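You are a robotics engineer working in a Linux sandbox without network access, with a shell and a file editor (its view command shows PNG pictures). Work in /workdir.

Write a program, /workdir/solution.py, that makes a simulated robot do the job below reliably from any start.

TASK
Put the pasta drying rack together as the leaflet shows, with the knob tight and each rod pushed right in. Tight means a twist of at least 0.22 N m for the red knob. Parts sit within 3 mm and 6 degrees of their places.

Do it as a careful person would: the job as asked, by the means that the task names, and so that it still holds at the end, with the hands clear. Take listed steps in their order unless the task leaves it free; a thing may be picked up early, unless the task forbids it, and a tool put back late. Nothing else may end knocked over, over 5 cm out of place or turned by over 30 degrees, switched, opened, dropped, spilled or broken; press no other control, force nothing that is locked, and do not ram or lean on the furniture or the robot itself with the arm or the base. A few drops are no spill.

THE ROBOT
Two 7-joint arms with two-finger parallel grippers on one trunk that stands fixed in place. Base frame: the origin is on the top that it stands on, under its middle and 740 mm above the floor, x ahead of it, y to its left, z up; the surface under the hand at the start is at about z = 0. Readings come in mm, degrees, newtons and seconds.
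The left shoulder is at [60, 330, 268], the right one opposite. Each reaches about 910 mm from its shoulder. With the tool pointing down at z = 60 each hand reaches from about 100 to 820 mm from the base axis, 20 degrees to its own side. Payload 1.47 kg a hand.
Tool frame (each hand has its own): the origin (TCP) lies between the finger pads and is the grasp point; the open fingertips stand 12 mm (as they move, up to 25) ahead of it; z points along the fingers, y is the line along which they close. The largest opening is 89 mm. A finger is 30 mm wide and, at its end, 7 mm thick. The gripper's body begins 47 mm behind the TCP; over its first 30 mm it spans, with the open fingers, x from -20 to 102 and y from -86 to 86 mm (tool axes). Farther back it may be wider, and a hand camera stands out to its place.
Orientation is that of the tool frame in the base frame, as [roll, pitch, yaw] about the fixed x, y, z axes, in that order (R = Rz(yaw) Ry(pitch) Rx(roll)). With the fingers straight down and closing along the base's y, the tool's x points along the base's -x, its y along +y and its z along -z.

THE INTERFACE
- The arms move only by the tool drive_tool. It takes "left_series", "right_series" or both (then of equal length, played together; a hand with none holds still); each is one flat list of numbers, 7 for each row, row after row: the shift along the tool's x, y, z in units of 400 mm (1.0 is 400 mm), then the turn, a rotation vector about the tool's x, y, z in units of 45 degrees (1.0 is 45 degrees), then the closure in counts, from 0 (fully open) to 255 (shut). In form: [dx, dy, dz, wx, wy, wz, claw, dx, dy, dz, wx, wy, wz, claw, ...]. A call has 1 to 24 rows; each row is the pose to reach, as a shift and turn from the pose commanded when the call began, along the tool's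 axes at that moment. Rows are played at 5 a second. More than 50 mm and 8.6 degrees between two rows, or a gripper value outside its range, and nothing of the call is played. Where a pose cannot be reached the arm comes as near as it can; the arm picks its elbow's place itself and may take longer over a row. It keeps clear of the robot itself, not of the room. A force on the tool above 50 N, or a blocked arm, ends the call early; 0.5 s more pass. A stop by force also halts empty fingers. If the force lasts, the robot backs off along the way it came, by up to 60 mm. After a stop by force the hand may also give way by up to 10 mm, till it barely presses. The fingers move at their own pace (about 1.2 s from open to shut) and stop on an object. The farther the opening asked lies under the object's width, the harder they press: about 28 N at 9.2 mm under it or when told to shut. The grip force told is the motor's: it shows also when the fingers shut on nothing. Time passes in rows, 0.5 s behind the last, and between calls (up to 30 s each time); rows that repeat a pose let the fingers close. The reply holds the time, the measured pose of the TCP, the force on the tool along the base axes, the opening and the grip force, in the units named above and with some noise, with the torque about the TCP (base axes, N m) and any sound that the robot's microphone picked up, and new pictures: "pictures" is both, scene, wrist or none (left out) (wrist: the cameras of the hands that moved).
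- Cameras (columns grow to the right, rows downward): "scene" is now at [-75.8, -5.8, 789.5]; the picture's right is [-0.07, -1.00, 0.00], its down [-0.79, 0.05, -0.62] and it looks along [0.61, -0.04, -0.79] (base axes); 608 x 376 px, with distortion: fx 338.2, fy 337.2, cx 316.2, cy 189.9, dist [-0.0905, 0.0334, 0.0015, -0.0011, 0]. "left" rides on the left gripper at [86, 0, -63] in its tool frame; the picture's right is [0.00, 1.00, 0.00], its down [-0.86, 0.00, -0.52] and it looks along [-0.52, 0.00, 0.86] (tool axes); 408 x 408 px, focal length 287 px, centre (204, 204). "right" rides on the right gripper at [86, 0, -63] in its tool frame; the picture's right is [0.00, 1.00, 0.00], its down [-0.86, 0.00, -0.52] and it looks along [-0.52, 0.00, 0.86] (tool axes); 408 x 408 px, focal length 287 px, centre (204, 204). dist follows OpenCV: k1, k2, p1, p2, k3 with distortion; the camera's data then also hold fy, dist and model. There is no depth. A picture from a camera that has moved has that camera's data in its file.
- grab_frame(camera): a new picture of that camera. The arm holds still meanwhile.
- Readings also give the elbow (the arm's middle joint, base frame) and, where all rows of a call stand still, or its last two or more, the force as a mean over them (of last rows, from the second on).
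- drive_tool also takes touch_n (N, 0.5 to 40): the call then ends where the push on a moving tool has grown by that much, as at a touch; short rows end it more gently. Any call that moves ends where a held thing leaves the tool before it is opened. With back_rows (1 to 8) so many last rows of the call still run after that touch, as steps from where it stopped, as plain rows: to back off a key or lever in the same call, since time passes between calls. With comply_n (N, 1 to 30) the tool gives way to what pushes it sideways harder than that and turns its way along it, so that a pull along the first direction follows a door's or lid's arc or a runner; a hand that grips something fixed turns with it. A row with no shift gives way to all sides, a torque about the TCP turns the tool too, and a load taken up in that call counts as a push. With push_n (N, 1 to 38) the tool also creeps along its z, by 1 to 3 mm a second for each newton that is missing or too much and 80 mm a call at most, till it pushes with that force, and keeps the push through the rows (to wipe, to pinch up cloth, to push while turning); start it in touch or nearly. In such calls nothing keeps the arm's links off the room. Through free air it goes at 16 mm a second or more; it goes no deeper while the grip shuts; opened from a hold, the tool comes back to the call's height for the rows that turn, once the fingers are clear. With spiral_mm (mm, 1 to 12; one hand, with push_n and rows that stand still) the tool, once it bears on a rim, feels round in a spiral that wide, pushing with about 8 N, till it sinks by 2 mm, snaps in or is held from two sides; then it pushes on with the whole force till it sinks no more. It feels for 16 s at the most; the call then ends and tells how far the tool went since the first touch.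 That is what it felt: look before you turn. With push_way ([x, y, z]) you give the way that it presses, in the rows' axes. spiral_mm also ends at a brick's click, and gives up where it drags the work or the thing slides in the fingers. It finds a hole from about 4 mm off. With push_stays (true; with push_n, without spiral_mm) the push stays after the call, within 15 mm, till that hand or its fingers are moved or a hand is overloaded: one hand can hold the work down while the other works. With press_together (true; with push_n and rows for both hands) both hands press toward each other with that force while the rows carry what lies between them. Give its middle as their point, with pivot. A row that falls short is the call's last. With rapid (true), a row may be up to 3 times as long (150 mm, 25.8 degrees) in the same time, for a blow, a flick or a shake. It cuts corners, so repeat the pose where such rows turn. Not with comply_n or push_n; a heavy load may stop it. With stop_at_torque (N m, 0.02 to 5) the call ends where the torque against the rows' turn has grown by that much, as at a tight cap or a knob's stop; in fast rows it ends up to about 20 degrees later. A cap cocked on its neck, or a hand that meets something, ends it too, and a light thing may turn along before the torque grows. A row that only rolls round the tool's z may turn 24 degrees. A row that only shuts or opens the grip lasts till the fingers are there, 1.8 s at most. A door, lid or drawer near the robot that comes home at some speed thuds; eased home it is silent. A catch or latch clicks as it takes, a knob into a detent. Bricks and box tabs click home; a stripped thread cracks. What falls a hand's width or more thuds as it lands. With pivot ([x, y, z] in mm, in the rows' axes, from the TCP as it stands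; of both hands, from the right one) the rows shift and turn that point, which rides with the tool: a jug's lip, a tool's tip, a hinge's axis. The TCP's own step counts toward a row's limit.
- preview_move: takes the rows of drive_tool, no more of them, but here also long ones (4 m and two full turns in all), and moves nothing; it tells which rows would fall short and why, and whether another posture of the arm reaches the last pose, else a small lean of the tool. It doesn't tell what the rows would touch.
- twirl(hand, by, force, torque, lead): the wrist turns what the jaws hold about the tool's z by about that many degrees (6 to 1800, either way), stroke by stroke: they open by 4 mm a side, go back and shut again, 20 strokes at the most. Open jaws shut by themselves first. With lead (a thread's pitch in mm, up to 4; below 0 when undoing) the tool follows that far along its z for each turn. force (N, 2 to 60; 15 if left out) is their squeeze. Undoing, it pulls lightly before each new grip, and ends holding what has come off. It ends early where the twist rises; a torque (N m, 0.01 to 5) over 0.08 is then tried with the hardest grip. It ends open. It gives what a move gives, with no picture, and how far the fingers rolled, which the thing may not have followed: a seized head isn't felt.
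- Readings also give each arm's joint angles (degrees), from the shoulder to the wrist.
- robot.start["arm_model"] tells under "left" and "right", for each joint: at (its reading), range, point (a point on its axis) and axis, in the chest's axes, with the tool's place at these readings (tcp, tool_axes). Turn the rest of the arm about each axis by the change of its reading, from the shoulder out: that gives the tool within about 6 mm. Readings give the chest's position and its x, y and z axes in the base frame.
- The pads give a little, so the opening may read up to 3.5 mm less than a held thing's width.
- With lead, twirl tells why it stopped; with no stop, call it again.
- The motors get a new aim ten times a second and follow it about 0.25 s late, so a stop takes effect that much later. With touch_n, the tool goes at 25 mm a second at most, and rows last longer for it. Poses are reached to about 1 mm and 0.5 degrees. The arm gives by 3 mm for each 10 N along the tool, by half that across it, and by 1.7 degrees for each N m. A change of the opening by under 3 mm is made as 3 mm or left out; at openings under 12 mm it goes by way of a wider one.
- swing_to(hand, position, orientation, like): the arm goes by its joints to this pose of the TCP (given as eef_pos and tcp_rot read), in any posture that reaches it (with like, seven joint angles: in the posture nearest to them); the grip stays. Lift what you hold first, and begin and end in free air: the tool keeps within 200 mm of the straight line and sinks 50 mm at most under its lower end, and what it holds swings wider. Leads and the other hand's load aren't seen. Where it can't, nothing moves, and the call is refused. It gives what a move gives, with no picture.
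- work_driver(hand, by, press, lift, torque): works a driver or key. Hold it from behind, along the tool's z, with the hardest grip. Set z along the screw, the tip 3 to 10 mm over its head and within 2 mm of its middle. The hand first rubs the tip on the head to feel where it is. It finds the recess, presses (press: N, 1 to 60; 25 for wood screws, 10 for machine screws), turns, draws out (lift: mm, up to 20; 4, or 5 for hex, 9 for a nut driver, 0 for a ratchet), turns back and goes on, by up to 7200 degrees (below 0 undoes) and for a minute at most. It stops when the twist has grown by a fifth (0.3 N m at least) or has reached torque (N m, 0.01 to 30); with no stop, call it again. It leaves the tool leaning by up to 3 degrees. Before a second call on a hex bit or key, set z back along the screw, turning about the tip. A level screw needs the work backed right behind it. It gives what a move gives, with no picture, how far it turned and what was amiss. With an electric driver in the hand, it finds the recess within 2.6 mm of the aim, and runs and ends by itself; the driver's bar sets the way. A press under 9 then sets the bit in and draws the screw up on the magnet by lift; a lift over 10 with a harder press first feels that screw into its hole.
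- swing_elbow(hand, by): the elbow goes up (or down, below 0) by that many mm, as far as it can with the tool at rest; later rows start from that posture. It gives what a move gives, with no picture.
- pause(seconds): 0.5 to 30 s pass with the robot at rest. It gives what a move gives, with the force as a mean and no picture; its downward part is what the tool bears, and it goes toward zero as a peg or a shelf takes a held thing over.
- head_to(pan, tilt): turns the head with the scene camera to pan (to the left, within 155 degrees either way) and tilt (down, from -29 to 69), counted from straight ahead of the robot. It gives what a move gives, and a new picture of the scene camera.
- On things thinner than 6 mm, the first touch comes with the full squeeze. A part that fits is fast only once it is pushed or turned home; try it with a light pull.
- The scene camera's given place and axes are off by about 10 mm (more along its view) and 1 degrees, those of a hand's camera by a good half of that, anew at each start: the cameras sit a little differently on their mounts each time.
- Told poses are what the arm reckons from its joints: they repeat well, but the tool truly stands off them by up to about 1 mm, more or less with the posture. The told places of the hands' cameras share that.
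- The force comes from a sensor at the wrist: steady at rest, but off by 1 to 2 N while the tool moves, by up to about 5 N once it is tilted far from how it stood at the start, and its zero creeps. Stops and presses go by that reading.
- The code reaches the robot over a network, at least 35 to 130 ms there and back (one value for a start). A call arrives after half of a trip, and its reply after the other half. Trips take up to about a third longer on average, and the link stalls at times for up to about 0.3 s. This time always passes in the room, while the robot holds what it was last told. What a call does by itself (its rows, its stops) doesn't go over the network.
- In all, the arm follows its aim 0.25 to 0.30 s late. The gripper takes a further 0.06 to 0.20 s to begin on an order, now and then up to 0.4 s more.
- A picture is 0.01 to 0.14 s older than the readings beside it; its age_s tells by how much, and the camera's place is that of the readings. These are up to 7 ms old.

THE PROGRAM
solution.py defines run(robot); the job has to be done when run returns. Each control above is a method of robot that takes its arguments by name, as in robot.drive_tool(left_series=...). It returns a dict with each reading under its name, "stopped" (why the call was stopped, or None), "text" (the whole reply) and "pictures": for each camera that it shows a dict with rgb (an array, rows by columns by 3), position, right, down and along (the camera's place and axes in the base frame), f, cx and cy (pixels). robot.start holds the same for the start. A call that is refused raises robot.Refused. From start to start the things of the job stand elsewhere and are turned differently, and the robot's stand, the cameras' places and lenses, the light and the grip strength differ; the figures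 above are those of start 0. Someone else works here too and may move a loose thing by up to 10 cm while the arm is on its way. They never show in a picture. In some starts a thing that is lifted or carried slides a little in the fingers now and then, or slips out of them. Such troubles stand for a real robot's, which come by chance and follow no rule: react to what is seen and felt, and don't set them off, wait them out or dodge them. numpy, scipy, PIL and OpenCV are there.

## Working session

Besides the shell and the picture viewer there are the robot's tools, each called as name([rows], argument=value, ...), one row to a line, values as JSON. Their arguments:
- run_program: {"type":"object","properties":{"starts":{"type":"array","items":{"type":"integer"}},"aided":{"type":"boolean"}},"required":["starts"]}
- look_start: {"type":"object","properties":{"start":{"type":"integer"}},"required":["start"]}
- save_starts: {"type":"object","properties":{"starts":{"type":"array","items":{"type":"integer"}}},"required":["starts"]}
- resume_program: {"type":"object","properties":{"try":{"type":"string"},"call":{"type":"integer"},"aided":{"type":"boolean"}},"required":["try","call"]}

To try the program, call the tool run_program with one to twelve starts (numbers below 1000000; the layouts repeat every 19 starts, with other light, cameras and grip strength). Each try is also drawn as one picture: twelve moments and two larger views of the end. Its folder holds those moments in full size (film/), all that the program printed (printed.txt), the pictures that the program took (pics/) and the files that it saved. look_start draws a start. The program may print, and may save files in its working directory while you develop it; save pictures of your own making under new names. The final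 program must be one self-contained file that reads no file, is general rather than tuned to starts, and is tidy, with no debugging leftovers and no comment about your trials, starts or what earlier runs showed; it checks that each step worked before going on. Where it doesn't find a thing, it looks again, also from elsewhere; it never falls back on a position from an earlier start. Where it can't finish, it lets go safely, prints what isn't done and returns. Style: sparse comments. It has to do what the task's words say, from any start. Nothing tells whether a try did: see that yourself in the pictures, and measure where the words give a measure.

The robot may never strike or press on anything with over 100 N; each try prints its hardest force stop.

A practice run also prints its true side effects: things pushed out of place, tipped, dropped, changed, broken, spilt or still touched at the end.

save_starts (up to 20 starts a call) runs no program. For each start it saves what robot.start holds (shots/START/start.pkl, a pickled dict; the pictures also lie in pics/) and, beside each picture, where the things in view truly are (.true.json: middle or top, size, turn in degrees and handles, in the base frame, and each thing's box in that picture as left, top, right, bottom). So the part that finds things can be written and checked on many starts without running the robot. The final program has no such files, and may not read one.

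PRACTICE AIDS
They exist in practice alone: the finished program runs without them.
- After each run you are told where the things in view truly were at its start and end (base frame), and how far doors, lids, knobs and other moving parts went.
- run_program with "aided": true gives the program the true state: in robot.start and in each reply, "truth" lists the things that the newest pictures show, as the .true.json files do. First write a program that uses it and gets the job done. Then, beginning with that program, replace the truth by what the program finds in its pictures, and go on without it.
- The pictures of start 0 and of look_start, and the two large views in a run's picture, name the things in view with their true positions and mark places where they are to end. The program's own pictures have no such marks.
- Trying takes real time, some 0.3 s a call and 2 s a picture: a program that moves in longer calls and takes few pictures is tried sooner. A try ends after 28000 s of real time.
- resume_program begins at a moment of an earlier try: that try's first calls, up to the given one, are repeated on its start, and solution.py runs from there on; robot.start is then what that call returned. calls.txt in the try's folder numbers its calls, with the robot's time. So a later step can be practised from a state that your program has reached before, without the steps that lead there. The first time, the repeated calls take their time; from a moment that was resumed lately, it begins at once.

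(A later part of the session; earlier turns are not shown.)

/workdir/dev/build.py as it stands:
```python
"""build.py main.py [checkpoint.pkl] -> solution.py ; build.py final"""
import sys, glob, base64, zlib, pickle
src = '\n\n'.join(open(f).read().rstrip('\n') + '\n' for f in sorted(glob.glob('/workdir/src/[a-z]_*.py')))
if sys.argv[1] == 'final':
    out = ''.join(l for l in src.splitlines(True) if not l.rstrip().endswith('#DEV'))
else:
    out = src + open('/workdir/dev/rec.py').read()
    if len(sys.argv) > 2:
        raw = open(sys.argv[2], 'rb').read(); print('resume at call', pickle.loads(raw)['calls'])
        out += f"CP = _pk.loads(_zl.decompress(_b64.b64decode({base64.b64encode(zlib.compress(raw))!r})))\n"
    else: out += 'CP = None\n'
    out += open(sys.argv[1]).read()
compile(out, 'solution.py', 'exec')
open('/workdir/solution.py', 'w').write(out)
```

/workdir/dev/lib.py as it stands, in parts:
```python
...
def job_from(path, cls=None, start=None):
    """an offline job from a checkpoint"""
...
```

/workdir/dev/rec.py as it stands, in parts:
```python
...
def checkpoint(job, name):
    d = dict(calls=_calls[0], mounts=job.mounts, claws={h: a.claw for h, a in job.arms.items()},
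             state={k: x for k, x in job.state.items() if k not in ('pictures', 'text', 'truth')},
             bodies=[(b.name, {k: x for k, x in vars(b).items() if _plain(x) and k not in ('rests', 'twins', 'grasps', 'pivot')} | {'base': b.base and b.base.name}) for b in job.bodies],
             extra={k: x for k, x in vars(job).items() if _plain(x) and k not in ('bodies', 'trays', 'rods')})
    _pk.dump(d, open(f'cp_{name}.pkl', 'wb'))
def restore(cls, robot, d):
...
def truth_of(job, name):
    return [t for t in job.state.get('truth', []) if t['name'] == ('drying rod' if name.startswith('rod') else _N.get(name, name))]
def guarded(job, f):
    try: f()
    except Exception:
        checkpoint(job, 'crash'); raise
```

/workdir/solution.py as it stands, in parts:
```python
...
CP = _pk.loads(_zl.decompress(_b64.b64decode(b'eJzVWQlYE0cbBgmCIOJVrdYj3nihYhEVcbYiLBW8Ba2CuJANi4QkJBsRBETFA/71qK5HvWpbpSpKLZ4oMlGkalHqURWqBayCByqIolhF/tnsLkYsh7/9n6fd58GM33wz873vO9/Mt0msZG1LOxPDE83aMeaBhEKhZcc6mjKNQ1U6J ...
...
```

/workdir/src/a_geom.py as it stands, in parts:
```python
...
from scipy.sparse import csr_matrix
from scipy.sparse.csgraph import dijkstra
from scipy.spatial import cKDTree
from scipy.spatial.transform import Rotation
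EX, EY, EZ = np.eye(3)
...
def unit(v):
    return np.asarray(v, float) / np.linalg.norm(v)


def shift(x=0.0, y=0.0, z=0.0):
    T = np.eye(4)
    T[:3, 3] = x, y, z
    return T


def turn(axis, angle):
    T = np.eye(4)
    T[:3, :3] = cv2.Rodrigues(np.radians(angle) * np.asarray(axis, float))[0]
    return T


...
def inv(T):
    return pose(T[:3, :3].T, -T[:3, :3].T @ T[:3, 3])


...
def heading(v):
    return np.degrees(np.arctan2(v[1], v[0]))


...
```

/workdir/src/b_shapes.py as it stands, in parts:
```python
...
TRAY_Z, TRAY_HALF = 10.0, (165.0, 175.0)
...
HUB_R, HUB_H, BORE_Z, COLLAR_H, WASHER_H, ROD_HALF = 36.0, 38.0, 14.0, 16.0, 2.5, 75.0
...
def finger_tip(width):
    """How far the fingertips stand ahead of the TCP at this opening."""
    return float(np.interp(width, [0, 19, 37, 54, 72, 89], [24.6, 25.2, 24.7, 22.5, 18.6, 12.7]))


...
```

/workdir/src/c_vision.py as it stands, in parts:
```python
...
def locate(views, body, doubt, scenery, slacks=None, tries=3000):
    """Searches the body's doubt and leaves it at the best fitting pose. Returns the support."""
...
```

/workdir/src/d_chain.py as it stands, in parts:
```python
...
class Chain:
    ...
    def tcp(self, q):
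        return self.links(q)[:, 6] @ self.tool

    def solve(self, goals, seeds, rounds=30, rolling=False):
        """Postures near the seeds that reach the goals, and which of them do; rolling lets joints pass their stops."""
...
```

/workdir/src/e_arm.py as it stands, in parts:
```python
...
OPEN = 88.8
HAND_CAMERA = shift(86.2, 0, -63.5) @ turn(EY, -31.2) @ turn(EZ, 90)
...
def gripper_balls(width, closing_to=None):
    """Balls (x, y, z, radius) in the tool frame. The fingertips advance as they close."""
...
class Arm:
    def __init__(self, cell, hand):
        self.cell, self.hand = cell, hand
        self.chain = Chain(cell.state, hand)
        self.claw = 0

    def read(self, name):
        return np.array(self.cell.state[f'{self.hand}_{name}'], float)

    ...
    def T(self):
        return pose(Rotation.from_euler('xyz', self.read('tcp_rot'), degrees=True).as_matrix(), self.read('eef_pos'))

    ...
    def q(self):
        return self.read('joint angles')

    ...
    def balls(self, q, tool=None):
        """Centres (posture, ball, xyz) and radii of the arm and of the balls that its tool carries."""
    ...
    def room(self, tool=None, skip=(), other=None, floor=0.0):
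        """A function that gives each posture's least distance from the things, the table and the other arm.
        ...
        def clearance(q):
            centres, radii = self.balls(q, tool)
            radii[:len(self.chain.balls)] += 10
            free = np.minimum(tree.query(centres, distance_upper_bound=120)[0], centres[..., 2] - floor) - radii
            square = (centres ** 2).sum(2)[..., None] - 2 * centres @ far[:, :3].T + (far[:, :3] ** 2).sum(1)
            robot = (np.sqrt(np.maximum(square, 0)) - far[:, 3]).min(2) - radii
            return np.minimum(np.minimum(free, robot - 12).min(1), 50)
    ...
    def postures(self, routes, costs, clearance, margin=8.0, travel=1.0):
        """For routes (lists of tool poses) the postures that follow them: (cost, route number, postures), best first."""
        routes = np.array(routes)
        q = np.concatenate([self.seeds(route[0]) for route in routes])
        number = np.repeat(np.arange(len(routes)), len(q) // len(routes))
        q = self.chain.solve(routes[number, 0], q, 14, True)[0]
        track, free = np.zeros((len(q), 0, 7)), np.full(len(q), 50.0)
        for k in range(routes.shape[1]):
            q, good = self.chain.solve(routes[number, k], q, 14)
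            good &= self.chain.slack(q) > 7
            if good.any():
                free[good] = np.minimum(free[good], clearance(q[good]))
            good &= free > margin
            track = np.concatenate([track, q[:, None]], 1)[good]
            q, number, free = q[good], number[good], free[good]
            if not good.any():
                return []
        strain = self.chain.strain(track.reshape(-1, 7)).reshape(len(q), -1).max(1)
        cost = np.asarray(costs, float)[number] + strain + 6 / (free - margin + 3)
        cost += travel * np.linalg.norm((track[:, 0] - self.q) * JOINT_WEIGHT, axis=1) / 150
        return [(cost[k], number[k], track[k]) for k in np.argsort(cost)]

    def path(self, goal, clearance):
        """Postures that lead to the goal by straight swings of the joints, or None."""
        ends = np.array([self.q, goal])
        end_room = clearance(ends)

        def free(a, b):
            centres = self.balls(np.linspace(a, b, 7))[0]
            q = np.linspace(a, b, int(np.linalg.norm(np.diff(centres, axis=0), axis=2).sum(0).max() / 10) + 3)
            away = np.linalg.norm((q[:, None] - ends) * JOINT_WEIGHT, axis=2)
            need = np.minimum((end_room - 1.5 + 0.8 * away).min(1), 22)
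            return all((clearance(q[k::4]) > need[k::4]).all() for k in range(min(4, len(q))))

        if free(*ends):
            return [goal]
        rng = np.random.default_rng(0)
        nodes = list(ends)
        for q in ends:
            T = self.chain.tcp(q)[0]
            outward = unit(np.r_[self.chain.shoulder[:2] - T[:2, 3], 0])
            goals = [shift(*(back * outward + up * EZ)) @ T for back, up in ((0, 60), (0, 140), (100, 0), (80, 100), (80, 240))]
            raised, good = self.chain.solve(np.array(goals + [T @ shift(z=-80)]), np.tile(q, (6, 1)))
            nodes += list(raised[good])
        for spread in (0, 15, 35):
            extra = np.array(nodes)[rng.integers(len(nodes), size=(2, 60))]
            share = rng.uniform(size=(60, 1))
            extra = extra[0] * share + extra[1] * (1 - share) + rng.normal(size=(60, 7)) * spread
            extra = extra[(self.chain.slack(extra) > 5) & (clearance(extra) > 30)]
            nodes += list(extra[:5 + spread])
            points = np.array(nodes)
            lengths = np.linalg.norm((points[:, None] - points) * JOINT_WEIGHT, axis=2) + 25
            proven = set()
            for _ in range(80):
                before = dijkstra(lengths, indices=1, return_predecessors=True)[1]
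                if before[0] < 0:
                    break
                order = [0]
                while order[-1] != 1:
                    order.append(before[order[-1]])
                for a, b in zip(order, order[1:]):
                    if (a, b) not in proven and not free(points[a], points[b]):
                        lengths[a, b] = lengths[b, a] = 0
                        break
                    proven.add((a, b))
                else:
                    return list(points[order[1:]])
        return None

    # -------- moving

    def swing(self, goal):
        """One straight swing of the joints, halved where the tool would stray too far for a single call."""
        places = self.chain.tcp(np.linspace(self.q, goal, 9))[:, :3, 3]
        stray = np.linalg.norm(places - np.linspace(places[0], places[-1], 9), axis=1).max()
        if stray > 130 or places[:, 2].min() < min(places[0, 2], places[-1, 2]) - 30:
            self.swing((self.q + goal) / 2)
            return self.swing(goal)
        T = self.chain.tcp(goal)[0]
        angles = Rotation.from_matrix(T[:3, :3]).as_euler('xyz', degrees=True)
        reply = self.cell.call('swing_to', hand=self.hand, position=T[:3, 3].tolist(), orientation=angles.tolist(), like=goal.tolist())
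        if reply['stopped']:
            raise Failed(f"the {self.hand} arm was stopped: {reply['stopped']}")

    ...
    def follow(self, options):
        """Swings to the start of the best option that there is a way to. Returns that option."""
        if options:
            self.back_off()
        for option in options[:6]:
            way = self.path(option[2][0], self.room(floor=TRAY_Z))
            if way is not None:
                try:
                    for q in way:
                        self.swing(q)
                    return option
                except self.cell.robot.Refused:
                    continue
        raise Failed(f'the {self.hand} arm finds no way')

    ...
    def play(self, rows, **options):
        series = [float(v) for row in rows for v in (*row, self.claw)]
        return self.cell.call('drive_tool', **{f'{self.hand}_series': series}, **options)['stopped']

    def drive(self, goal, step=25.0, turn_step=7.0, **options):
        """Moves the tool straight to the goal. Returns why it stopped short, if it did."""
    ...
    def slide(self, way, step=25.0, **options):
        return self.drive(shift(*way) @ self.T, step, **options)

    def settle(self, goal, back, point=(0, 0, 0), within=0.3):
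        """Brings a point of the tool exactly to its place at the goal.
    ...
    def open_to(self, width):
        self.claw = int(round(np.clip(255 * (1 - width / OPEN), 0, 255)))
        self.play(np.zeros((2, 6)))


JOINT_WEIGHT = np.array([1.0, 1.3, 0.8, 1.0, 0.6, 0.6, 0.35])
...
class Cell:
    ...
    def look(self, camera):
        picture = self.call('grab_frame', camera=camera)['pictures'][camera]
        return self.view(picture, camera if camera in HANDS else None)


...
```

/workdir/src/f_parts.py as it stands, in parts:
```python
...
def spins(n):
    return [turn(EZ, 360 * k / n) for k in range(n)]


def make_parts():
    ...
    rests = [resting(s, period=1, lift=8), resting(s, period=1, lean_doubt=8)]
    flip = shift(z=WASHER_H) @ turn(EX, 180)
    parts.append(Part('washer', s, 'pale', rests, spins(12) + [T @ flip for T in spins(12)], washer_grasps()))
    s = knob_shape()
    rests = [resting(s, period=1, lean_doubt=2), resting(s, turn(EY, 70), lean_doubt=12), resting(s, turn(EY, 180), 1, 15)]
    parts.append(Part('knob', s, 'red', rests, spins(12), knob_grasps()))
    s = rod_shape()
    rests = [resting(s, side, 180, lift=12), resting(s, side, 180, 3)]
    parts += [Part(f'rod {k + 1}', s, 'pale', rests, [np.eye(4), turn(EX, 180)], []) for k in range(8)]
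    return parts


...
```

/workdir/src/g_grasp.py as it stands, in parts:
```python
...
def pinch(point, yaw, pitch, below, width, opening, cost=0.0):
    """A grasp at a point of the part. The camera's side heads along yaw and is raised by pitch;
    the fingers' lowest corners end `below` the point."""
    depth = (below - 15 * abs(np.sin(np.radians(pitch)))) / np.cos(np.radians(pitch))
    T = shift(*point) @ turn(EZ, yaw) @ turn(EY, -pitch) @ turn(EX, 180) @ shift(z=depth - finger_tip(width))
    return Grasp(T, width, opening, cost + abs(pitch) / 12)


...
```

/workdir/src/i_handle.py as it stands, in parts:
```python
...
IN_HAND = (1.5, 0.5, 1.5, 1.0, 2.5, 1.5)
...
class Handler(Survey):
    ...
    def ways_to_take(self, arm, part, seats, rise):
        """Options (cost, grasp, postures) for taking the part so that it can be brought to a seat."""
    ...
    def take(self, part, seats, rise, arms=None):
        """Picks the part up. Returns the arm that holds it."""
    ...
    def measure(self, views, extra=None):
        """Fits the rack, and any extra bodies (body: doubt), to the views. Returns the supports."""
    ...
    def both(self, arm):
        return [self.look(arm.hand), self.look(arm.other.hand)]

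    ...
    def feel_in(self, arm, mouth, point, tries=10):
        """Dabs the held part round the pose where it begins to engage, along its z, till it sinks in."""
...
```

resume_program(try="runs/020_start2", call=309, aided=true)

```text
start 2: the program ran to its end; ended at 644 s after 8 calls; force stops 0; side effects: pr hub1 is still touched; picture: runs/021_start2/film.png
truly, at the start (base frame, mm): notched foot middle [548.0, 68.0, 12.0], turned -8.0 degrees; arched foot middle [388.0, -280.0, 22.0], turned 90.0 degrees; rack post middle [464.0, -261.0, 35.0], turned -180.0 degrees; pale hub middle [553.0, -385.0, 29.0], turned 90.0 degrees; drying rod middle [654.0, 342.0, 27.0], turned 7.0 degrees; drying rod middle [616.0, 338.0, 27.0], turned 7.0 degrees; drying rod middle [578.0, 333.0, 27.0], turned 7.0 degrees; drying rod middle [541.0, 329.0, 27.0], turned 7.0 degrees; red collar middle [656.0, -388.0, 18.0], turned 136.0 degrees; dark hub middle [553.0, -275.0, 29.0], turned 90.0 degrees; drying rod middle [503.0, 324.0, 27.0], turned 7.0 degrees; drying rod middle [465.0, 320.0, 27.0], turned 7.0 degrees; drying rod middle [427.0, 315.0, 27.0], turned 7.0 degrees; drying rod middle [390.0, 311.0, 27.0], turned 7.0 degrees; brass washer middle [638.0, -320.0, 19.0], turned 90.0 degrees; red knob middle [663.0, -199.0, 26.0], turned -129.0 degrees
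truly, at the end (base frame, mm): notched foot middle [491.0, 45.0, 12.0], turned -45.0 degrees; arched foot middle [491.0, 45.0, 12.0], turned -135.0 degrees; rack post middle [491.0, 46.0, 135.0], turned -46.0 degrees; pale hub middle [491.0, 46.0, 180.0], turned 135.0 degrees; drying rod middle [541.0, 329.0, 27.0], turned 7.0 degrees; dark hub middle [491.0, 46.0, 234.0], turned 134.0 degrees; drying rod middle [503.0, 324.0, 27.0], turned 7.0 degrees; drying rod middle [465.0, 320.0, 27.0], turned 7.0 degrees; drying rod middle [427.0, 315.0, 27.0], turned 7.0 degrees; drying rod middle [390.0, 311.0, 27.0], turned 7.0 degrees; brass washer middle [491.0, 46.0, 254.0], turned 134.0 degrees; red knob middle [491.0, 46.0, 271.0], turned 164.0 degrees; pasta rack leaflet middle [187.0, -22.0, 133.0], turned 88.0 degrees; hub board middle [513.0, -260.0, 18.0], turned 90.0 degrees; rod board middle [518.0, 366.0, 14.0], turned 97.0 degrees
fingers rolled: 720.0
strokes: 5 -2.900000000000034 [-0.1  0.1  0.5] [-0.01 -0.01 -0.01] [ 0.2  0.4 -2.1] 50.4
{'stopped': None, 't': 568.8, 'head pan, tilt': [0.1, 56.9], 'fingers rolled': 720.0, 'strokes': 5, 'pictures': {}} [{'name': 'red knob', 'centre': [491.0, 46.0, 273.0], 'size': [34.0, 34.0, 32.0], 'yaw': -95.0, 'tilt': 0, 'foot_top_z': [257.0, 289.0]}]
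fingers rolled: 411.0
strokes: 5
stopped: the twist at the wrist rose to the torque asked for -1.2999999999999545 [0.1 0.1 0.6] [-0.01  0.03  0.  ] [ 0.   0.  -2.4] 50.0
{'stopped': 'the twist at the wrist rose to the torque asked for', 't': 617.7, 'head pan, tilt': [0.1, 56.9], 'fingers rolled': 411.0, 'strokes': 5, 'pictures': {}} [{'name': 'red knob', 'centre': [491.0, 46.0, 271.0], 'size': [34.0, 34.0, 32.0], 'yaw': 180.0, 'tilt': 0, 'foot_top_z': [255.0, 287.0]}]
fingers rolled: 1.0
strokes: 2
stopped: the twist at the wrist rose to the torque asked for 0.0 [0.  0.1 0.5] [-0.02  0.    0.  ] [ 0.   0.2 -2.4] 48.8
{'stopped': 'the twist at the wrist rose to the torque asked for', 't': 630.9, 'head pan, tilt': [0.1, 56.9], 'fingers rolled': 1.0, 'strokes': 2, 'pictures': {}} [{'name': 'red knob', 'centre': [491.0, 46.0, 271.0], 'size': [34.0, 34.0, 32.0], 'yaw': 169.0, 'tilt': 0, 'foot_top_z': [255.0, 287.0]}]
fingers rolled: 1.0
strokes: 2
stopped: the twist at the wrist rose to the torque asked for 0.0 [ 0.3 -0.2  0.4] [0.04 0.04 0.  ] [ 0.   0.2 -2.3] 48.8
{'stopped': 'the twist at the wrist rose to the torque asked for', 't': 644.0, 'head pan, tilt': [0.1, 56.9], 'fingers rolled': 1.0, 'strokes': 2, 'pictures': {}} [{'name': 'red knob', 'centre': [491.0, 46.0, 271.0], 'size': [34.0, 34.0, 32.0], 'yaw': 164.0, 'tilt': 0, 'foot_top_z': [255.0, 287.0]}]
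```

```bash
cd /workdir && cat > dev/m2.py <<'EOF'
def run(robot):
    job = restore(Handler, robot, CP)
    def main():
        arm = job.arms['right']; aide = arm.other
        arm.open_to(0); print(arm.width, arm.read('finger_force'))
        def yaw():
            job.look('right'); return truth_of(job, 'knob')[0]['yaw']
        for d in [-3] * 12 + [3] * 26:
            arm.play([[0, 0, 0, 0, 0, d / 45]] * 3)
            print(d, round(heading(arm.T[:3, 0]), 1), arm.read('ft_torque')[2], aide.read('ft_torque')[2], yaw(), job.state['text'].split('head pan')[-1][20:] * 0, end=' | ')
    guarded(job, main)
EOF
python3 dev/build.py dev/m2.py runs/021_start2/cp_tight.pkl
```

```text
resume at call 317
```

resume_program(try="runs/021_start2", call=317, aided=true)

```text
start 2: the program ran to its end; ended at 700 s after 77 calls; force stops 0; side effects: pr hub1 is still touched; pr knob is still touched; picture: runs/022_start2/film.png
truly, at the start (base frame, mm): notched foot middle [548.0, 68.0, 12.0], turned -8.0 degrees; arched foot middle [388.0, -280.0, 22.0], turned 90.0 degrees; rack post middle [464.0, -261.0, 35.0], turned -180.0 degrees; pale hub middle [553.0, -385.0, 29.0], turned 90.0 degrees; drying rod middle [654.0, 342.0, 27.0], turned 7.0 degrees; drying rod middle [616.0, 338.0, 27.0], turned 7.0 degrees; drying rod middle [578.0, 333.0, 27.0], turned 7.0 degrees; drying rod middle [541.0, 329.0, 27.0], turned 7.0 degrees; red collar middle [656.0, -388.0, 18.0], turned 136.0 degrees; dark hub middle [553.0, -275.0, 29.0], turned 90.0 degrees; drying rod middle [503.0, 324.0, 27.0], turned 7.0 degrees; drying rod middle [465.0, 320.0, 27.0], turned 7.0 degrees; drying rod middle [427.0, 315.0, 27.0], turned 7.0 degrees; drying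 rod middle [390.0, 311.0, 27.0], turned 7.0 degrees; brass washer middle [638.0, -320.0, 19.0], turned 90.0 degrees; red knob middle [663.0, -199.0, 26.0], turned -129.0 degrees
truly, at the end (base frame, mm): notched foot middle [491.0, 45.0, 12.0], turned -45.0 degrees; arched foot middle [491.0, 45.0, 12.0], turned -135.0 degrees; rack post middle [491.0, 46.0, 135.0], turned -47.0 degrees; pale hub middle [491.0, 46.0, 180.0], turned 134.0 degrees; drying rod middle [541.0, 329.0, 27.0], turned 7.0 degrees; dark hub middle [491.0, 46.0, 234.0], turned 133.0 degrees; drying rod middle [503.0, 324.0, 27.0], turned 7.0 degrees; drying rod middle [465.0, 320.0, 27.0], turned 7.0 degrees; drying rod middle [427.0, 315.0, 27.0], turned 7.0 degrees; drying rod middle [390.0, 311.0, 27.0], turned 7.0 degrees; brass washer middle [491.0, 46.0, 254.0], turned 133.0 degrees; red knob middle [491.0, 46.0, 271.0], turned 150.0 degrees; pasta rack leaflet middle [187.0, -22.0, 133.0], turned 88.0 degrees; hub board middle [513.0, -260.0, 18.0], turned 90.0 degrees; rod board middle [518.0, 366.0, 14.0], turned 97.0 degrees
33.2 27.6
-3 19.1 -0.3 0.3 165.0  | -3 22.2 -0.27 0.26 167.0  | -3 25.2 -0.31 0.31 170.0  | -3 28.1 -0.29 0.29 173.0  | -3 31.5 -0.22 0.24 176.0  | -3 34.5 -0.22 0.24 179.0  | -3 37.1 -0.22 0.23 -178.0  | -3 40.3 -0.27 0.32 -175.0  | -3 43.5 -0.17 0.19 -172.0  | -3 46.2 -0.17 0.17 -169.0  | -3 49.2 -0.15 0.17 -167.0  | -3 52.5 -0.21 0.23 -163.0  | 3 50.3 0.2 -0.21 -164.0  | 3 47.4 0.22 -0.25 -166.0  | 3 44.3 0.24 -0.26 -169.0  | 3 41.1 0.28 -0.3 -172.0  | 3 38.5 0.24 -0.24 -175.0  | 3 35.2 0.25 -0.26 -178.0  | 3 32.3 0.32 -0.35 180.0  | 3 29.5 0.32 -0.33 177.0  | 3 26.2 0.33 -0.35 174.0  | 3 23.3 0.33 -0.35 171.0  | 3 20.5 0.35 -0.36 169.0  | 3 17.4 0.33 -0.35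 166.0  | 3 14.5 0.4 -0.41 163.0  | 3 11.6 0.39 -0.41 161.0  | 3 8.4 0.41 -0.42 158.0  | 3 5.5 0.4 -0.4 155.0  | 3 2.7 0.37 -0.38 153.0  | 3 -0.3 0.4 -0.4 151.0  | 3 -3.6 0.3 -0.31 151.0  | 3 -6.8 0.25 -0.27 151.0  | 3 -9.9 0.22 -0.25 151.0  | 3 -12.8 0.19 -0.21 151.0  | 3 -15.8 0.16 -0.17 151.0  | 3 -18.5 0.28 -0.3 150.0  | 3 -21.6 0.38 -0.37 150.0  | 3 -24.4 0.39 -0.39 150.0  |
```

```bash
cd /workdir && grep -i -n "sound\|crack\|click\|thud" runs/02[0-2]_start2/log.txt | head
```

```text
(no output)
```

```bash
cd /workdir
python3 - <<'EOF'
p='src/g_grasp.py'; s=open(p).read()
s=s.rstrip('\n')+'''


def rod_grasps():
    """For a rod that lies with its x down: short of the rail, leaning towards the end that goes in."""
    lying, grasps = turn(EY, -90), []
    for end in (0, 180):
        for yaw, pitch, cost in ((180, 20, 0), (180, 0, 1.5), (0, -20, 3), (0, -45, 2), (0, -60, 2)):
            grasp = pinch((0, 0, 0), yaw, pitch, 8, 10, 26)
            grasps.append(grasp._replace(T=lying @ turn(EZ, end) @ shift(x=14) @ grasp.T, cost=cost))
    return grasps
'''
open(p,'w').write(s)
p='src/f_parts.py'; s=open(p).read()
s=s.replace("[np.eye(4), turn(EX, 180)], [])","spins(12) + [T @ turn(EX, 180) for T in spins(12)], rod_grasps())")
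open(p,'w').write(s)
EOF
cat > /tmp/a.py <<'EOF'
import sys; sys.path.insert(0,'/workdir/dev')
from lib import *
for g in rod_grasps():
    T=turn(EY,90)@g.T
    print('tcp',T[:3,3],'z',T[:3,2],'cam',(T@HAND_CAMERA)[:3,3],(T@HAND_CAMERA)[:3,2])
EOF
python3 /tmp/a.py
```

```text
tcp [21.48 -0.   20.54] z [-0.34  0.   -0.94] cam [-37.81  -0.   109.7 ] [ 0.19  0.   -0.98]
tcp [14.   -0.   16.92] z [ 0.  0. -1.] cam [-72.2    0.    80.42] [ 0.52  0.   -0.86]
tcp [21.48  0.   20.54] z [-0.34 -0.   -0.94] cam [124.2    0.    50.73] [-0.78 -0.   -0.63]
tcp [34.22  0.   20.22] z [-0.71 -0.   -0.71] cam [140.08   0.     4.17] [-0.97 -0.   -0.24]
tcp [44.22  0.   17.45] z [-0.87 -0.   -0.5 ] cam [142.31   0.   -25.45] [-1.   -0.    0.02]
tcp [-21.48   0.    20.54] z [ 0.34 -0.   -0.94] cam [ 37.81  -0.   109.7 ] [-0.19 -0.   -0.98]
tcp [-14.     0.    16.92] z [-0. -0. -1.] cam [72.2  -0.   80.42] [-0.52  0.   -0.86]
tcp [-21.48  -0.    20.54] z [ 0.34  0.   -0.94] cam [-124.2     0.     50.73] [ 0.78  0.   -0.63]
tcp [-34.22   0.    20.22] z [ 0.71  0.   -0.71] cam [-140.08    0.      4.17] [ 0.97 -0.   -0.24]
tcp [-44.22   0.    17.45] z [ 0.87  0.   -0.5 ] cam [-142.31    0.    -25.45] [ 1.   -0.    0.02]
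```

```bash
cd /workdir && python3 - <<'EOF'
p='src/g_grasp.py'; s=open(p).read()
s=s.replace("((180, 20, 0), (180, 0, 1.5), (0, -20, 3), (0, -45, 2), (0, -60, 2))","((0, -20, 0), (0, 0, 1.5), (180, 20, 3), (180, 45, 2), (180, 60, 2))").replace("pinch((0, 0, 0), yaw, pitch, 8, 10, 26)","pinch((0, 0, 0), yaw, pitch, 9 + abs(pitch) / 20, 10, 26)").replace("shift(x=14) @ grasp.T","shift(x=16 - abs(pitch) / 5) @ grasp.T")
open(p,'w').write(s)
EOF
cat > dev/m2.py <<'EOF'
def run(robot):
    job = restore(Handler, robot, CP)
    P = job.parts
    post, knob, hub = P['post'], P['knob'], P['pale hub']
    def main():
        aide, arm = job.arms['right'], job.arms['left']
        knob.T = post.T @ knob.seat
        arm.open_to(OPEN); arm.slide(-80 * arm.T[:3, 2], 10); aide.slide(70 * EZ, 10)
        job.measure(job.both(aide))
        rod = job.rods[3]
        bores = [turn(EZ, 90 * k) for k in range(4)]
        bore = max(bores, key=lambda b: (hub.T @ b)[1, 0] - 0.2 * (hub.T @ b)[0, 0])
        mouth = bore @ shift(HUB_R + ROD_HALF, 0, BORE_Z) @ turn(EY, 90)
        seats = [hub.T @ mouth @ shift(z=-25) @ t for t in rod.twins]
        job.take(rod, seats, 0, [arm])
        checkpoint(job, 'rod')
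        out = (hub.T @ bore)[:3, 0]
        routes = [[shift(*(d * out)) @ s @ inv(rod.T) for d in (65, 30, 0)] for s in seats]
        options = arm.postures(routes, [abs((r[0])[2, 1]) * 3 for r in routes], arm.room(gripper_balls(26), other=[]), 2)
        _, k, track = options[0]
        tools = [post.T @ shift(z=275) @ turn(EZ, heading((inv(post.T) @ hub.T @ bore)[:3, 0]) + a) @ turn(EX, 180) @ shift(z=10 - finger_tip(34)) for a in (90, -90, 60, -60, 120, -120)]
        aide.open_to(56)
        _, j, _ = aide.follow(aide.postures([[shift(z=50) @ T, T] for T in tools], np.arange(6) // 2, aide.room(gripper_balls(56, 34), [knob, P['washer']], track), 2))
        print('hold', j, aide.drive(tools[j], 5, touch_n=4)); aide.settle(tools[j], EZ); aide.open_to(0); print(aide.width, aide.force)
        arm.follow(options[:1])
        at = lambda d: hub.T @ mouth @ shift(z=d) @ rod.twins[k]
        views = job.both(arm); locate(views, rod, IN_HAND, job.bodies, tries=1000); job.measure(views, {rod: IN_HAND})
        for _ in range(2):
            arm.drive(at(8) @ inv(rod.T), 10); job.measure(job.both(arm), {rod: IN_HAND})
        checkpoint(job, 'mouth')
        tip = (0, 0, -75 * np.sign(rod.twins[k][2, 2]))
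        print(job.feel_in(arm, at(0), tip))
        for n in range(24):
            st = arm.play([[*(arm.T[:3, :3].T @ (-1.5 * out) / 400), 0, 0, 0]] * 3)
            print(f'{-(rod.at(job.tools) - at(0))[:3, 3] @ out:.1f} {arm.force @ out:.1f} {aide.force @ out:.1f} {np.linalg.norm(np.cross(arm.force, out)):.1f}', job.state.get('sound', ''), end=' | ')
            if st or arm.force @ out > 33: break
        job.measure(job.both(arm), {rod: (6, 1, 6, 2, 2, 2)})
        print(-(rod.at(job.tools) - at(0))[:3, 3] @ out, truth_of(job, 'rod'))
        checkpoint(job, 'pushed')
    guarded(job, main)
EOF
python3 dev/build.py dev/m2.py runs/021_start2/cp_tight.pkl
```

```text
resume at call 317
```

resume_program(try="runs/021_start2", call=317, aided=true)

```text
start 2: the program crashed; ended at 654 s after 6 calls; force stops 0; side effects: none; picture: runs/023_start2/film.png
truly, at the start (base frame, mm): notched foot middle [548.0, 68.0, 12.0], turned -8.0 degrees; arched foot middle [388.0, -280.0, 22.0], turned 90.0 degrees; rack post middle [464.0, -261.0, 35.0], turned -180.0 degrees; pale hub middle [553.0, -385.0, 29.0], turned 90.0 degrees; drying rod middle [654.0, 342.0, 27.0], turned 7.0 degrees; drying rod middle [616.0, 338.0, 27.0], turned 7.0 degrees; drying rod middle [578.0, 333.0, 27.0], turned 7.0 degrees; drying rod middle [541.0, 329.0, 27.0], turned 7.0 degrees; red collar middle [656.0, -388.0, 18.0], turned 136.0 degrees; dark hub middle [553.0, -275.0, 29.0], turned 90.0 degrees; drying rod middle [503.0, 324.0, 27.0], turned 7.0 degrees; drying rod middle [465.0, 320.0, 27.0], turned 7.0 degrees; drying rod middle [427.0, 315.0, 27.0], turned 7.0 degrees; drying rod middle [390.0, 311.0, 27.0], turned 7.0 degrees; brass washer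 middle [638.0, -320.0, 19.0], turned 90.0 degrees; red knob middle [663.0, -199.0, 26.0], turned -129.0 degrees
truly, at the end (base frame, mm): notched foot middle [491.0, 45.0, 12.0], turned -45.0 degrees; arched foot middle [491.0, 45.0, 12.0], turned -135.0 degrees; rack post middle [491.0, 45.0, 135.0], turned -46.0 degrees; pale hub middle [491.0, 45.0, 180.0], turned 135.0 degrees; drying rod middle [654.0, 342.0, 27.0], turned 7.0 degrees; drying rod middle [616.0, 338.0, 27.0], turned 7.0 degrees; drying rod middle [578.0, 333.0, 27.0], turned 7.0 degrees; drying rod middle [541.0, 329.0, 27.0], turned 7.0 degrees; red collar middle [491.0, 45.0, 207.0], turned -136.0 degrees; dark hub middle [491.0, 45.0, 234.0], turned 134.0 degrees; drying rod middle [503.0, 324.0, 27.0], turned 7.0 degrees; drying rod middle [465.0, 320.0, 27.0], turned 7.0 degrees; drying rod middle [427.0, 315.0, 27.0], turned 7.0 degrees; drying rod middle [390.0, 311.0, 27.0], turned 7.0 degrees; brass washer middle [491.0, 46.0, 254.0], turned 134.0 degrees; red knob middle [491.0, 45.0, 271.0], turned 164.0 degrees
 v0 notc 0.85 arch 0.71 post 0.67 pale 0.73 dark 0.73 coll 0.51 wash 0.75 knob 0.56 [ 0.06  0.2  -0.03  0.02  0.01 -0.83] [ 0.13  0.29 -0.29 -0.19  0.08 -1.72]
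Traceback (most recent call last):
  File "solution.py", line 1715, in run
    guarded(job, main)
    ~~~~~~~^^^^^^^^^^^
  File "solution.py", line 1672, in guarded
    try: f()
         ~^^
  File "solution.py", line 1690, in main
    job.take(rod, seats, 0, [arm])
    ~~~~~~~~^^^^^^^^^^^^^^^^^^^^^^
  File "solution.py", line 1508, in take
    cost, grasp, _ = arm.follow(ways[arm])
                     ~~~~~~~~~~^^^^^^^^^^^
  File "solution.py", line 1016, in follow
    raise Failed(f'the {self.hand} arm finds no way')
<run_path>.Failed: the left arm finds no way
```

```bash
cd /workdir && cat > /tmp/a.py <<'EOF'
import sys; sys.path.insert(0,'/workdir/dev')
from lib import *
job=job_from('/workdir/runs/023_start2/cp_crash.pkl')
arm=job.arms['left']; P=job.parts; hub=P['pale hub']; rod=job.rods[3]
print(arm.q, arm.width, arm.T[:3,3])
room=arm.room(floor=TRAY_Z); print(room(arm.q[None]))
bores = [turn(EZ, 90 * k) for k in range(4)]
bore = max(bores, key=lambda b: (hub.T @ b)[1, 0] - 0.2 * (hub.T @ b)[0, 0])
mouth = bore @ shift(HUB_R + ROD_HALF, 0, BORE_Z) @ turn(EY, 90)
seats = [hub.T @ mouth @ shift(z=-25) @ t for t in rod.twins]
t=time.time(); ways=job.ways_to_take(arm,rod,seats,0); print(time.time()-t,len(ways))
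for w in ways[:8]:
    t=time.time(); p=arm.path(w[2][0],room); print(round(w[0],1), w[1].cost, w[2][0], room(w[2]), p and len(p), time.time()-t)
EOF
OMP_NUM_THREADS=1 python3 /tmp/a.py; tail -5 runs/023_start2/calls.txt; cat runs/023_start2/printed.txt | head -3
```

```text
[ 76.3  53.6 -13.7  75.2 -53.1 110.  132.8] 26.0 [448.6 -28.2 180.9]
[17.67]
0.5978062152862549 45
1.6 0 [ 20.4   17.05  -8.58 116.72 -20.08  54.76 -58.12] [49.54  7.04 30.04] None 1.1060569286346436
1.6 0 [ 34.4   18.2  -23.52 117.02 -14.6   53.52 -62.04] [49.54  7.04 30.04] None 1.1215245723724365
1.6 0 [ -8.03  12.56  -4.33 123.5   28.07  49.44  65.2 ] [29.6   7.04 30.04] None 1.5818521976470947
1.6 0 [  9.14  16.96   3.44 116.43 -24.07  55.94 -55.31] [45.64  7.04 30.04] None 1.0744552612304688
1.7 0 [ 17.9   14.74 -31.54 122.78  35.69  52.65  59.93] [49.35  7.04 30.04] None 1.0176870822906494
1.7 0 [-33.15  13.31  21.72 124.05  20.84  47.22  70.33] [22.3   7.04 22.  ] None 1.3873169422149658
1.7 0 [ 24.96  16.15 -39.14 122.51  38.29  53.99  58.17] [49.35  7.04 30.04] None 1.055083990097046
1.8 0 [-19.12  20.32  34.19 115.47 -34.86  60.38 -47.89] [23.46  7.04 22.9 ] None 0.39377307891845703
319 648.1 s drive_tool
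320 650.4 s drive_tool
321 650.5 s grab_frame
322 650.7 s grab_frame
323 653.7 s drive_tool
 v0 notc 0.85 arch 0.71 post 0.67 pale 0.73 dark 0.73 coll 0.51 wash 0.75 knob 0.56 [ 0.06  0.2  -0.03  0.02  0.01 -0.83] [ 0.13  0.29 -0.29 -0.19  0.08 -1.72]
Traceback (most recent call last):
```

```bash
cd /workdir && cat >> /tmp/a.py <<'EOF'
for b in job.bodies: print(b.name, arm.room(skip=[x for x in job.bodies if x is not b], other=[])(arm.q[None]), end=';')
print(arm.room(skip=job.bodies)(arm.q[None]))
EOF
sed -i 's/ways\[:8\]/ways[:0]/' /tmp/a.py; OMP_NUM_THREADS=1 python3 /tmp/a.py; python3 -c "
import cv2,glob
f=sorted(glob.glob('/workdir/runs/023_start2/film/*'));print(f[-3:]);im=cv2.imread(f[-1]);cv2.imwrite('/tmp/s.png',im)"
```

```text
[ 76.3  53.6 -13.7  75.2 -53.1 110.  132.8] 26.0 [448.6 -28.2 180.9]
[17.67]
0.5938827991485596 45
leaflet [17.67];notched foot [17.67];tray [17.67];tray [17.67];rails [17.67];rod 1 [17.67];rod 2 [17.67];rod 3 [17.67];rod 4 [17.67];rod 5 [17.67];rod 6 [17.67];rod 7 [17.67];rod 8 [17.67];arched foot [17.67];post [17.67];pale hub [17.67];dark hub [17.67];collar [17.67];washer [17.67];cradle [17.67];pedestal [17.67];knob [17.67];[17.67]
['/workdir/runs/023_start2/film/09_654s.png', '/workdir/runs/023_start2/film/10_654s.png', '/workdir/runs/023_start2/film/11_654s.png']
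```

View /tmp/s.png

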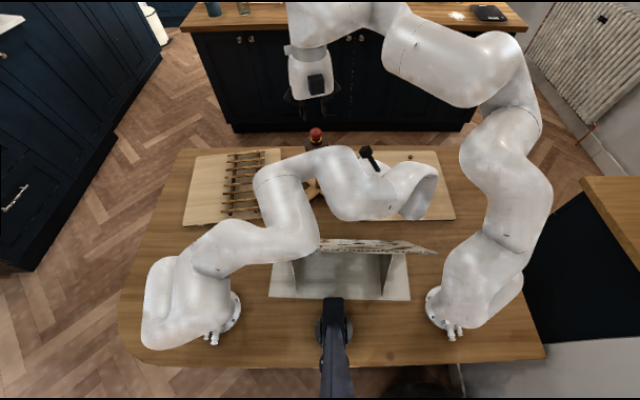

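```bash
cd /workdir && python3 - <<'EOF'
p='src/e_arm.py'; s=open(p).read()
s=s.replace("        self.claw = 0\n","        self.claw, self.trail = 0, []\n")
s=s.replace('''        cost += travel * np.linalg''','''        wrist = routes[number, 0] @ [0, 0, -200, 1]
        cost += np.maximum(80 - self.chain.side * wrist[:, 1], 0) / 60
        cost += travel * np.linalg''')
s=s.replace("            need = np.minimum((end_room - 1.5 + 0.8 * away).min(1), 22)\n","            need = np.minimum((end_room - 1.5 + growth * away).min(1), 22 * growth ** 0.25)\n")
s=s.replace("        def free(a, b):","        def free(a, b, growth=0.8):")
s=s.replace("        nodes = list(ends)\n","        nodes = list(ends) + self.trail[-8:]\n")
s=s.replace("        for spread in (0, 15, 35):","        for spread, growth in ((0, 0.8), (15, 0.5), (35, 0.25), (60, 0.1)):")
s=s.replace("not free(points[a], points[b]):","not free(points[a], points[b], growth):")
s=s.replace("        T = self.chain.tcp(goal)[0]\n        angles","        self.trail.append(self.q)\n        T = self.chain.tcp(goal)[0]\n        angles")
open(p,'w').write(s)
EOF
sed -i 's/ways\[:0\]/ways[:4]/' /tmp/a.py; OMP_NUM_THREADS=1 python3 /tmp/a.py | head -7
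```

```text
[ 76.3  53.6 -13.7  75.2 -53.1 110.  132.8] 26.0 [448.6 -28.2 180.9]
[17.67]
0.6257622241973877 45
1.6 0 [ 20.4   17.05  -8.58 116.72 -20.08  54.76 -58.12] [49.54  7.04 30.04] None 1.6397960186004639
1.6 0 [ 34.4   18.2  -23.52 117.02 -14.6   53.52 -62.04] [49.54  7.04 30.04] None 1.6252479553222656
1.6 0 [ -8.03  12.56  -4.33 123.5   28.07  49.44  65.2 ] [29.6   7.04 30.04] None 2.46716570854187
1.6 0 [  9.14  16.96   3.44 116.43 -24.07  55.94 -55.31] [45.64  7.04 30.04] None 1.6715967655181885
```

```bash
cd /workdir && python3 - <<'EOF'
p='src/e_arm.py'; s=open(p).read()
i=s.index('    def path(self'); j=s.index('    # -------- moving')
s=s[:i]+'''    def path(self, goal, clearance, effort):
        """Postures that lead to the goal by straight swings of the joints, or None. Grows a tree from each end."""
        ends = np.array([self.q, goal])
        end_room = clearance(ends)

        def advance(a, b):
            centres = self.balls(np.linspace(a, b, 5))[0]
            q = np.linspace(a, b, int(np.linalg.norm(np.diff(centres, axis=0), axis=2).sum(0).max() / 10) + 3)
            away = np.linalg.norm((q[:, None] - ends) * JOINT_WEIGHT, axis=2)
            need = np.minimum((end_room - 1.5 + 0.5 * away).min(1), 22)
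            for k in range(0, len(q), 16):
                blocked = clearance(q[k:k + 16]) < need[k:k + 16]
                if blocked.any():
                    return q[max(k + blocked.argmax() - 3, 0)]
            return b

        rng, hints = np.random.default_rng(effort), [goal]
        for back, up in ((0, 80), (0, 160), (100, 40), (80, 240)):
            for q, T in zip(ends, self.chain.tcp(ends)):
                raised, good = self.chain.solve(shift(*(back * unit((self.chain.shoulder - T[:3, 3]) * [1, 1, 0]) + up * EZ)) @ T, q)
                hints += list(raised[good])
        hints += self.trail[:-9:-1]
        trees = [[[ends[0]]], [[ends[1]]]]
        for n in range(effort):
            tips = np.array([way[-1] for tree in trees for way in tree])
            target = hints[n // 2] if n < 2 * len(hints) else tips[rng.integers(len(tips))] + rng.normal(size=7) * rng.uniform(5, 40)
            target = np.clip(target, self.chain.low + 5, self.chain.high - 5)
            for tree in trees[::(-1) ** n]:
                way = min(tree, key=lambda w: np.linalg.norm((w[-1] - target) * JOINT_WEIGHT))
                target = advance(way[-1], target)
                tree.append(way + [target])
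            if np.array_equal(trees[0][-1][-1], trees[1][-1][-1]):
                way, short = trees[0][-1] + trees[1][-1][::-1], []
                while len(way) > 1:
                    way = way[next(k for k in range(len(way) - 1, 0, -1) if k == 1 or np.array_equal(advance(way[0], way[k]), way[k])):]
                    short.append(way[0])
                return short
        return None

'''+s[j:]
s=s.replace('''        for option in options[:6]:
            way = self.path(option[2][0], self.room(floor=TRAY_Z))
''','''        for option, effort in [(option, 70) for option in options[:4]] + [(option, 700) for option in options[:9:4]]:
            way = self.path(option[2][0], self.room(floor=TRAY_Z), effort)
''')
open(p,'w').write(s)
p='src/a_geom.py'; s=open(p).read()
s=s.replace("from scipy.sparse.csgraph import dijkstra\n","")
open(p,'w').write(s)
EOF
sed -i 's/arm.path(w\[2\]\[0\],room)/arm.path(w[2][0],room,700)/' /tmp/a.py; OMP_NUM_THREADS=1 python3 /tmp/a.py | head -7
```

```text
[ 76.3  53.6 -13.7  75.2 -53.1 110.  132.8] 26.0 [448.6 -28.2 180.9]
[17.67]
0.6293473243713379 45
1.6 0 [ 20.4   17.05  -8.58 116.72 -20.08  54.76 -58.12] [49.54  7.04 30.04] 5 8.431172370910645
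1.6 0 [ 34.4   18.2  -23.52 117.02 -14.6   53.52 -62.04] [49.54  7.04 30.04] 5 10.004214763641357
1.6 0 [ -8.03  12.56  -4.33 123.5   28.07  49.44  65.2 ] [29.6   7.04 30.04] 3 5.783714771270752
1.6 0 [  9.14  16.96   3.44 116.43 -24.07  55.94 -55.31] [45.64  7.04 30.04] 5 7.939457893371582
```

```bash
cd /workdir && python3 dev/build.py dev/m2.py runs/021_start2/cp_tight.pkl
```

```text
resume at call 317
```

resume_program(try="runs/021_start2", call=317, aided=true)

```text
start 2: the program ran to its end; ended at 736 s after 61 calls; force stops 0; side effects: pr rod4 is still touched; pr knob is still touched; picture: runs/024_start2/film.png
truly, at the start (base frame, mm): notched foot middle [548.0, 68.0, 12.0], turned -8.0 degrees; arched foot middle [388.0, -280.0, 22.0], turned 90.0 degrees; rack post middle [464.0, -261.0, 35.0], turned -180.0 degrees; pale hub middle [553.0, -385.0, 29.0], turned 90.0 degrees; drying rod middle [654.0, 342.0, 27.0], turned 7.0 degrees; drying rod middle [616.0, 338.0, 27.0], turned 7.0 degrees; drying rod middle [578.0, 333.0, 27.0], turned 7.0 degrees; drying rod middle [541.0, 329.0, 27.0], turned 7.0 degrees; red collar middle [656.0, -388.0, 18.0], turned 136.0 degrees; dark hub middle [553.0, -275.0, 29.0], turned 90.0 degrees; drying rod middle [503.0, 324.0, 27.0], turned 7.0 degrees; drying rod middle [465.0, 320.0, 27.0], turned 7.0 degrees; drying rod middle [427.0, 315.0, 27.0], turned 7.0 degrees; drying rod middle [390.0, 311.0, 27.0], turned 7.0 degrees; brass washer middle [638.0, -320.0, 19.0], turned 90.0 degrees; red knob middle [663.0, -199.0, 26.0], turned -129.0 degrees
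truly, at the end (base frame, mm): notched foot middle [505.0, 31.0, 12.0], turned -46.0 degrees; arched foot middle [504.0, 31.0, 12.0], turned -136.0 degrees; rack post middle [501.0, 35.0, 135.0], turned -46.0 degrees; pale hub middle [499.0, 36.0, 181.0], turned 135.0 degrees; drying rod middle [437.0, 100.0, 172.0], turned -132.0 degrees; red collar middle [498.0, 37.0, 207.0], turned -136.0 degrees; dark hub middle [498.0, 38.0, 234.0], turned 135.0 degrees; drying rod middle [502.0, 324.0, 27.0], turned 7.0 degrees; drying rod middle [465.0, 320.0, 27.0], turned 7.0 degrees; drying rod middle [427.0, 315.0, 27.0], turned 7.0 degrees; drying rod middle [389.0, 311.0, 27.0], turned 7.0 degrees; brass washer middle [497.0, 39.0, 255.0], turned 134.0 degrees; red knob middle [496.0, 39.0, 272.0], turned 165.0 degrees; pasta rack leaflet middle [187.0, -22.0, 133.0], turned 88.0 degrees; rod board middle [517.0, 366.0, 14.0], turned 97.0 degrees; hub board middle [513.0, -260.0, 18.0], turned 90.0 degrees
 v0 notc 0.85 arch 0.72 post 0.69 pale 0.70 dark 0.71 coll 0.47 wash 0.76 knob 0.51 [ 0.17 -0.02  0.06  0.03  0.02 -0.79] [ 0.29  0.02 -0.15 -0.17 -0.09 -1.55]
take rod 4: left cost 1.6 w10 tilt 20 seen 0.88 [ 0.57 -0.59 -0.21 -0.06 -0.02 -0.22]
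 width 9.6 in hand 0.74 [-0.03 -0.25  0.4   0.22 -0.17  0.05] force [ 0.2 -0.2 -0.5]
hold 1 None
33.6 [0.1 0.  0.9]
 v4 notc 0.85 arch 0.81 post 0.63 pale 0.59 dark 0.65 coll 0.41 wash 0.63 knob 0.59 rod  0.77 [-0.07  0.73 -0.04 -0.26  0.39  0.94] [ 0.12  0.1   0.13 -0.08 -0.01  0.01]
 v6 notc 0.86 arch 0.82 post 0.56 pale 0.53 dark 0.67 coll 0.33 wash 0.62 knob 0.60 rod  0.76 [ 0.21  0.24 -0.03  0.06  0.08  1.32] [-0.08 -0.03 -0.07 -0.01 -0.13  0.03]
 v8 notc 0.85 arch 0.82 post 0.53 pale 0.54 dark 0.66 coll 0.34 wash 0.57 knob 0.60 rod  0.72 [-0.12 -0.13  0.14 -0.06 -0.11 -1.96] [ 0.04  0.04  0.11 -0.06  0.04  0.01]
True
5.3 1.1 -0.2 1.0  | 6.5 1.6 -0.6 1.5  | 8.3 1.1 -0.4 0.9  | 9.4 1.5 -0.5 1.7  | 10.9 0.6 -0.1 1.0  | 12.4 0.9 -0.1 0.3  | 13.6 1.7 -0.6 1.5  | 15.4 0.9 -0.4 0.8  | 16.9 0.7 -0.1 0.5  | 18.4 0.8 0.0 0.3  | 20.4 0.7 -0.1 0.7  | 21.7 1.3 -0.4 0.5  | 21.9 4.0 -1.7 0.3  | 22.9 6.4 -3.0 1.1  | 23.4 6.7 -3.7 0.5  | 25.0 7.8 -4.6 0.4  | 26.6 8.5 -5.9 0.5  | 27.4 9.9 -6.7 0.7  | 28.4 10.4 -7.3 1.0  | 29.8 11.2 -7.9 0.9  | 31.4 11.7 -8.4 0.7  | 32.6 11.9 -8.7 0.4  | 33.3 11.7 -9.0 1.3  | 33.9 12.4 -9.3 1.3  |  v10 notc 0.39 arch 0.24 post 0.23 pale 0.29 dark 0.09 coll 0.04 wash 0.17 knob 0.11 rod  0.68 [ 0.24 -0.56 -0.09  0.55  0.31 -0.58] [ 1.2   0.09 -1.65 -0.16 -0.97  0.08]
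32.48776927138129 [{'name': 'drying rod', 'centre': [437.0, 100.0, 172.0], 'size': [10.0, 10.0, 150.0], 'yaw': -132.0, 'tilt': 89, 'foot_top_z': [166.0, 179.0]}, {'name': 'drying rod', 'centre': [502.0, 324.0, 27.0], 'size': [10.0, 10.0, 150.0], 'yaw': 7.0, 'tilt': 90, 'foot_top_z': [21.0, 33.0]}, {'name': 'drying rod', 'centre': [465.0, 320.0, 27.0], 'size': [10.0, 10.0, 150.0], 'yaw': 7.0, 'tilt': 90, 'foot_top_z': [21.0, 33.0]}, {'name': 'drying rod', 'centre': [427.0, 315.0, 27.0], 'size': [10.0, 10.0, 150.0], 'yaw': 7.0, 'tilt': 90, 'foot_top_z': [21.0, 33.0]}, {'name': 'drying rod', 'centre': [389.0, 311.0, 27.0], 'size': [10.0, 10.0, 150.0], 'yaw': 7.0, 'tilt': 90, 'foot_top_z': [21.0, 33.0]}]
```

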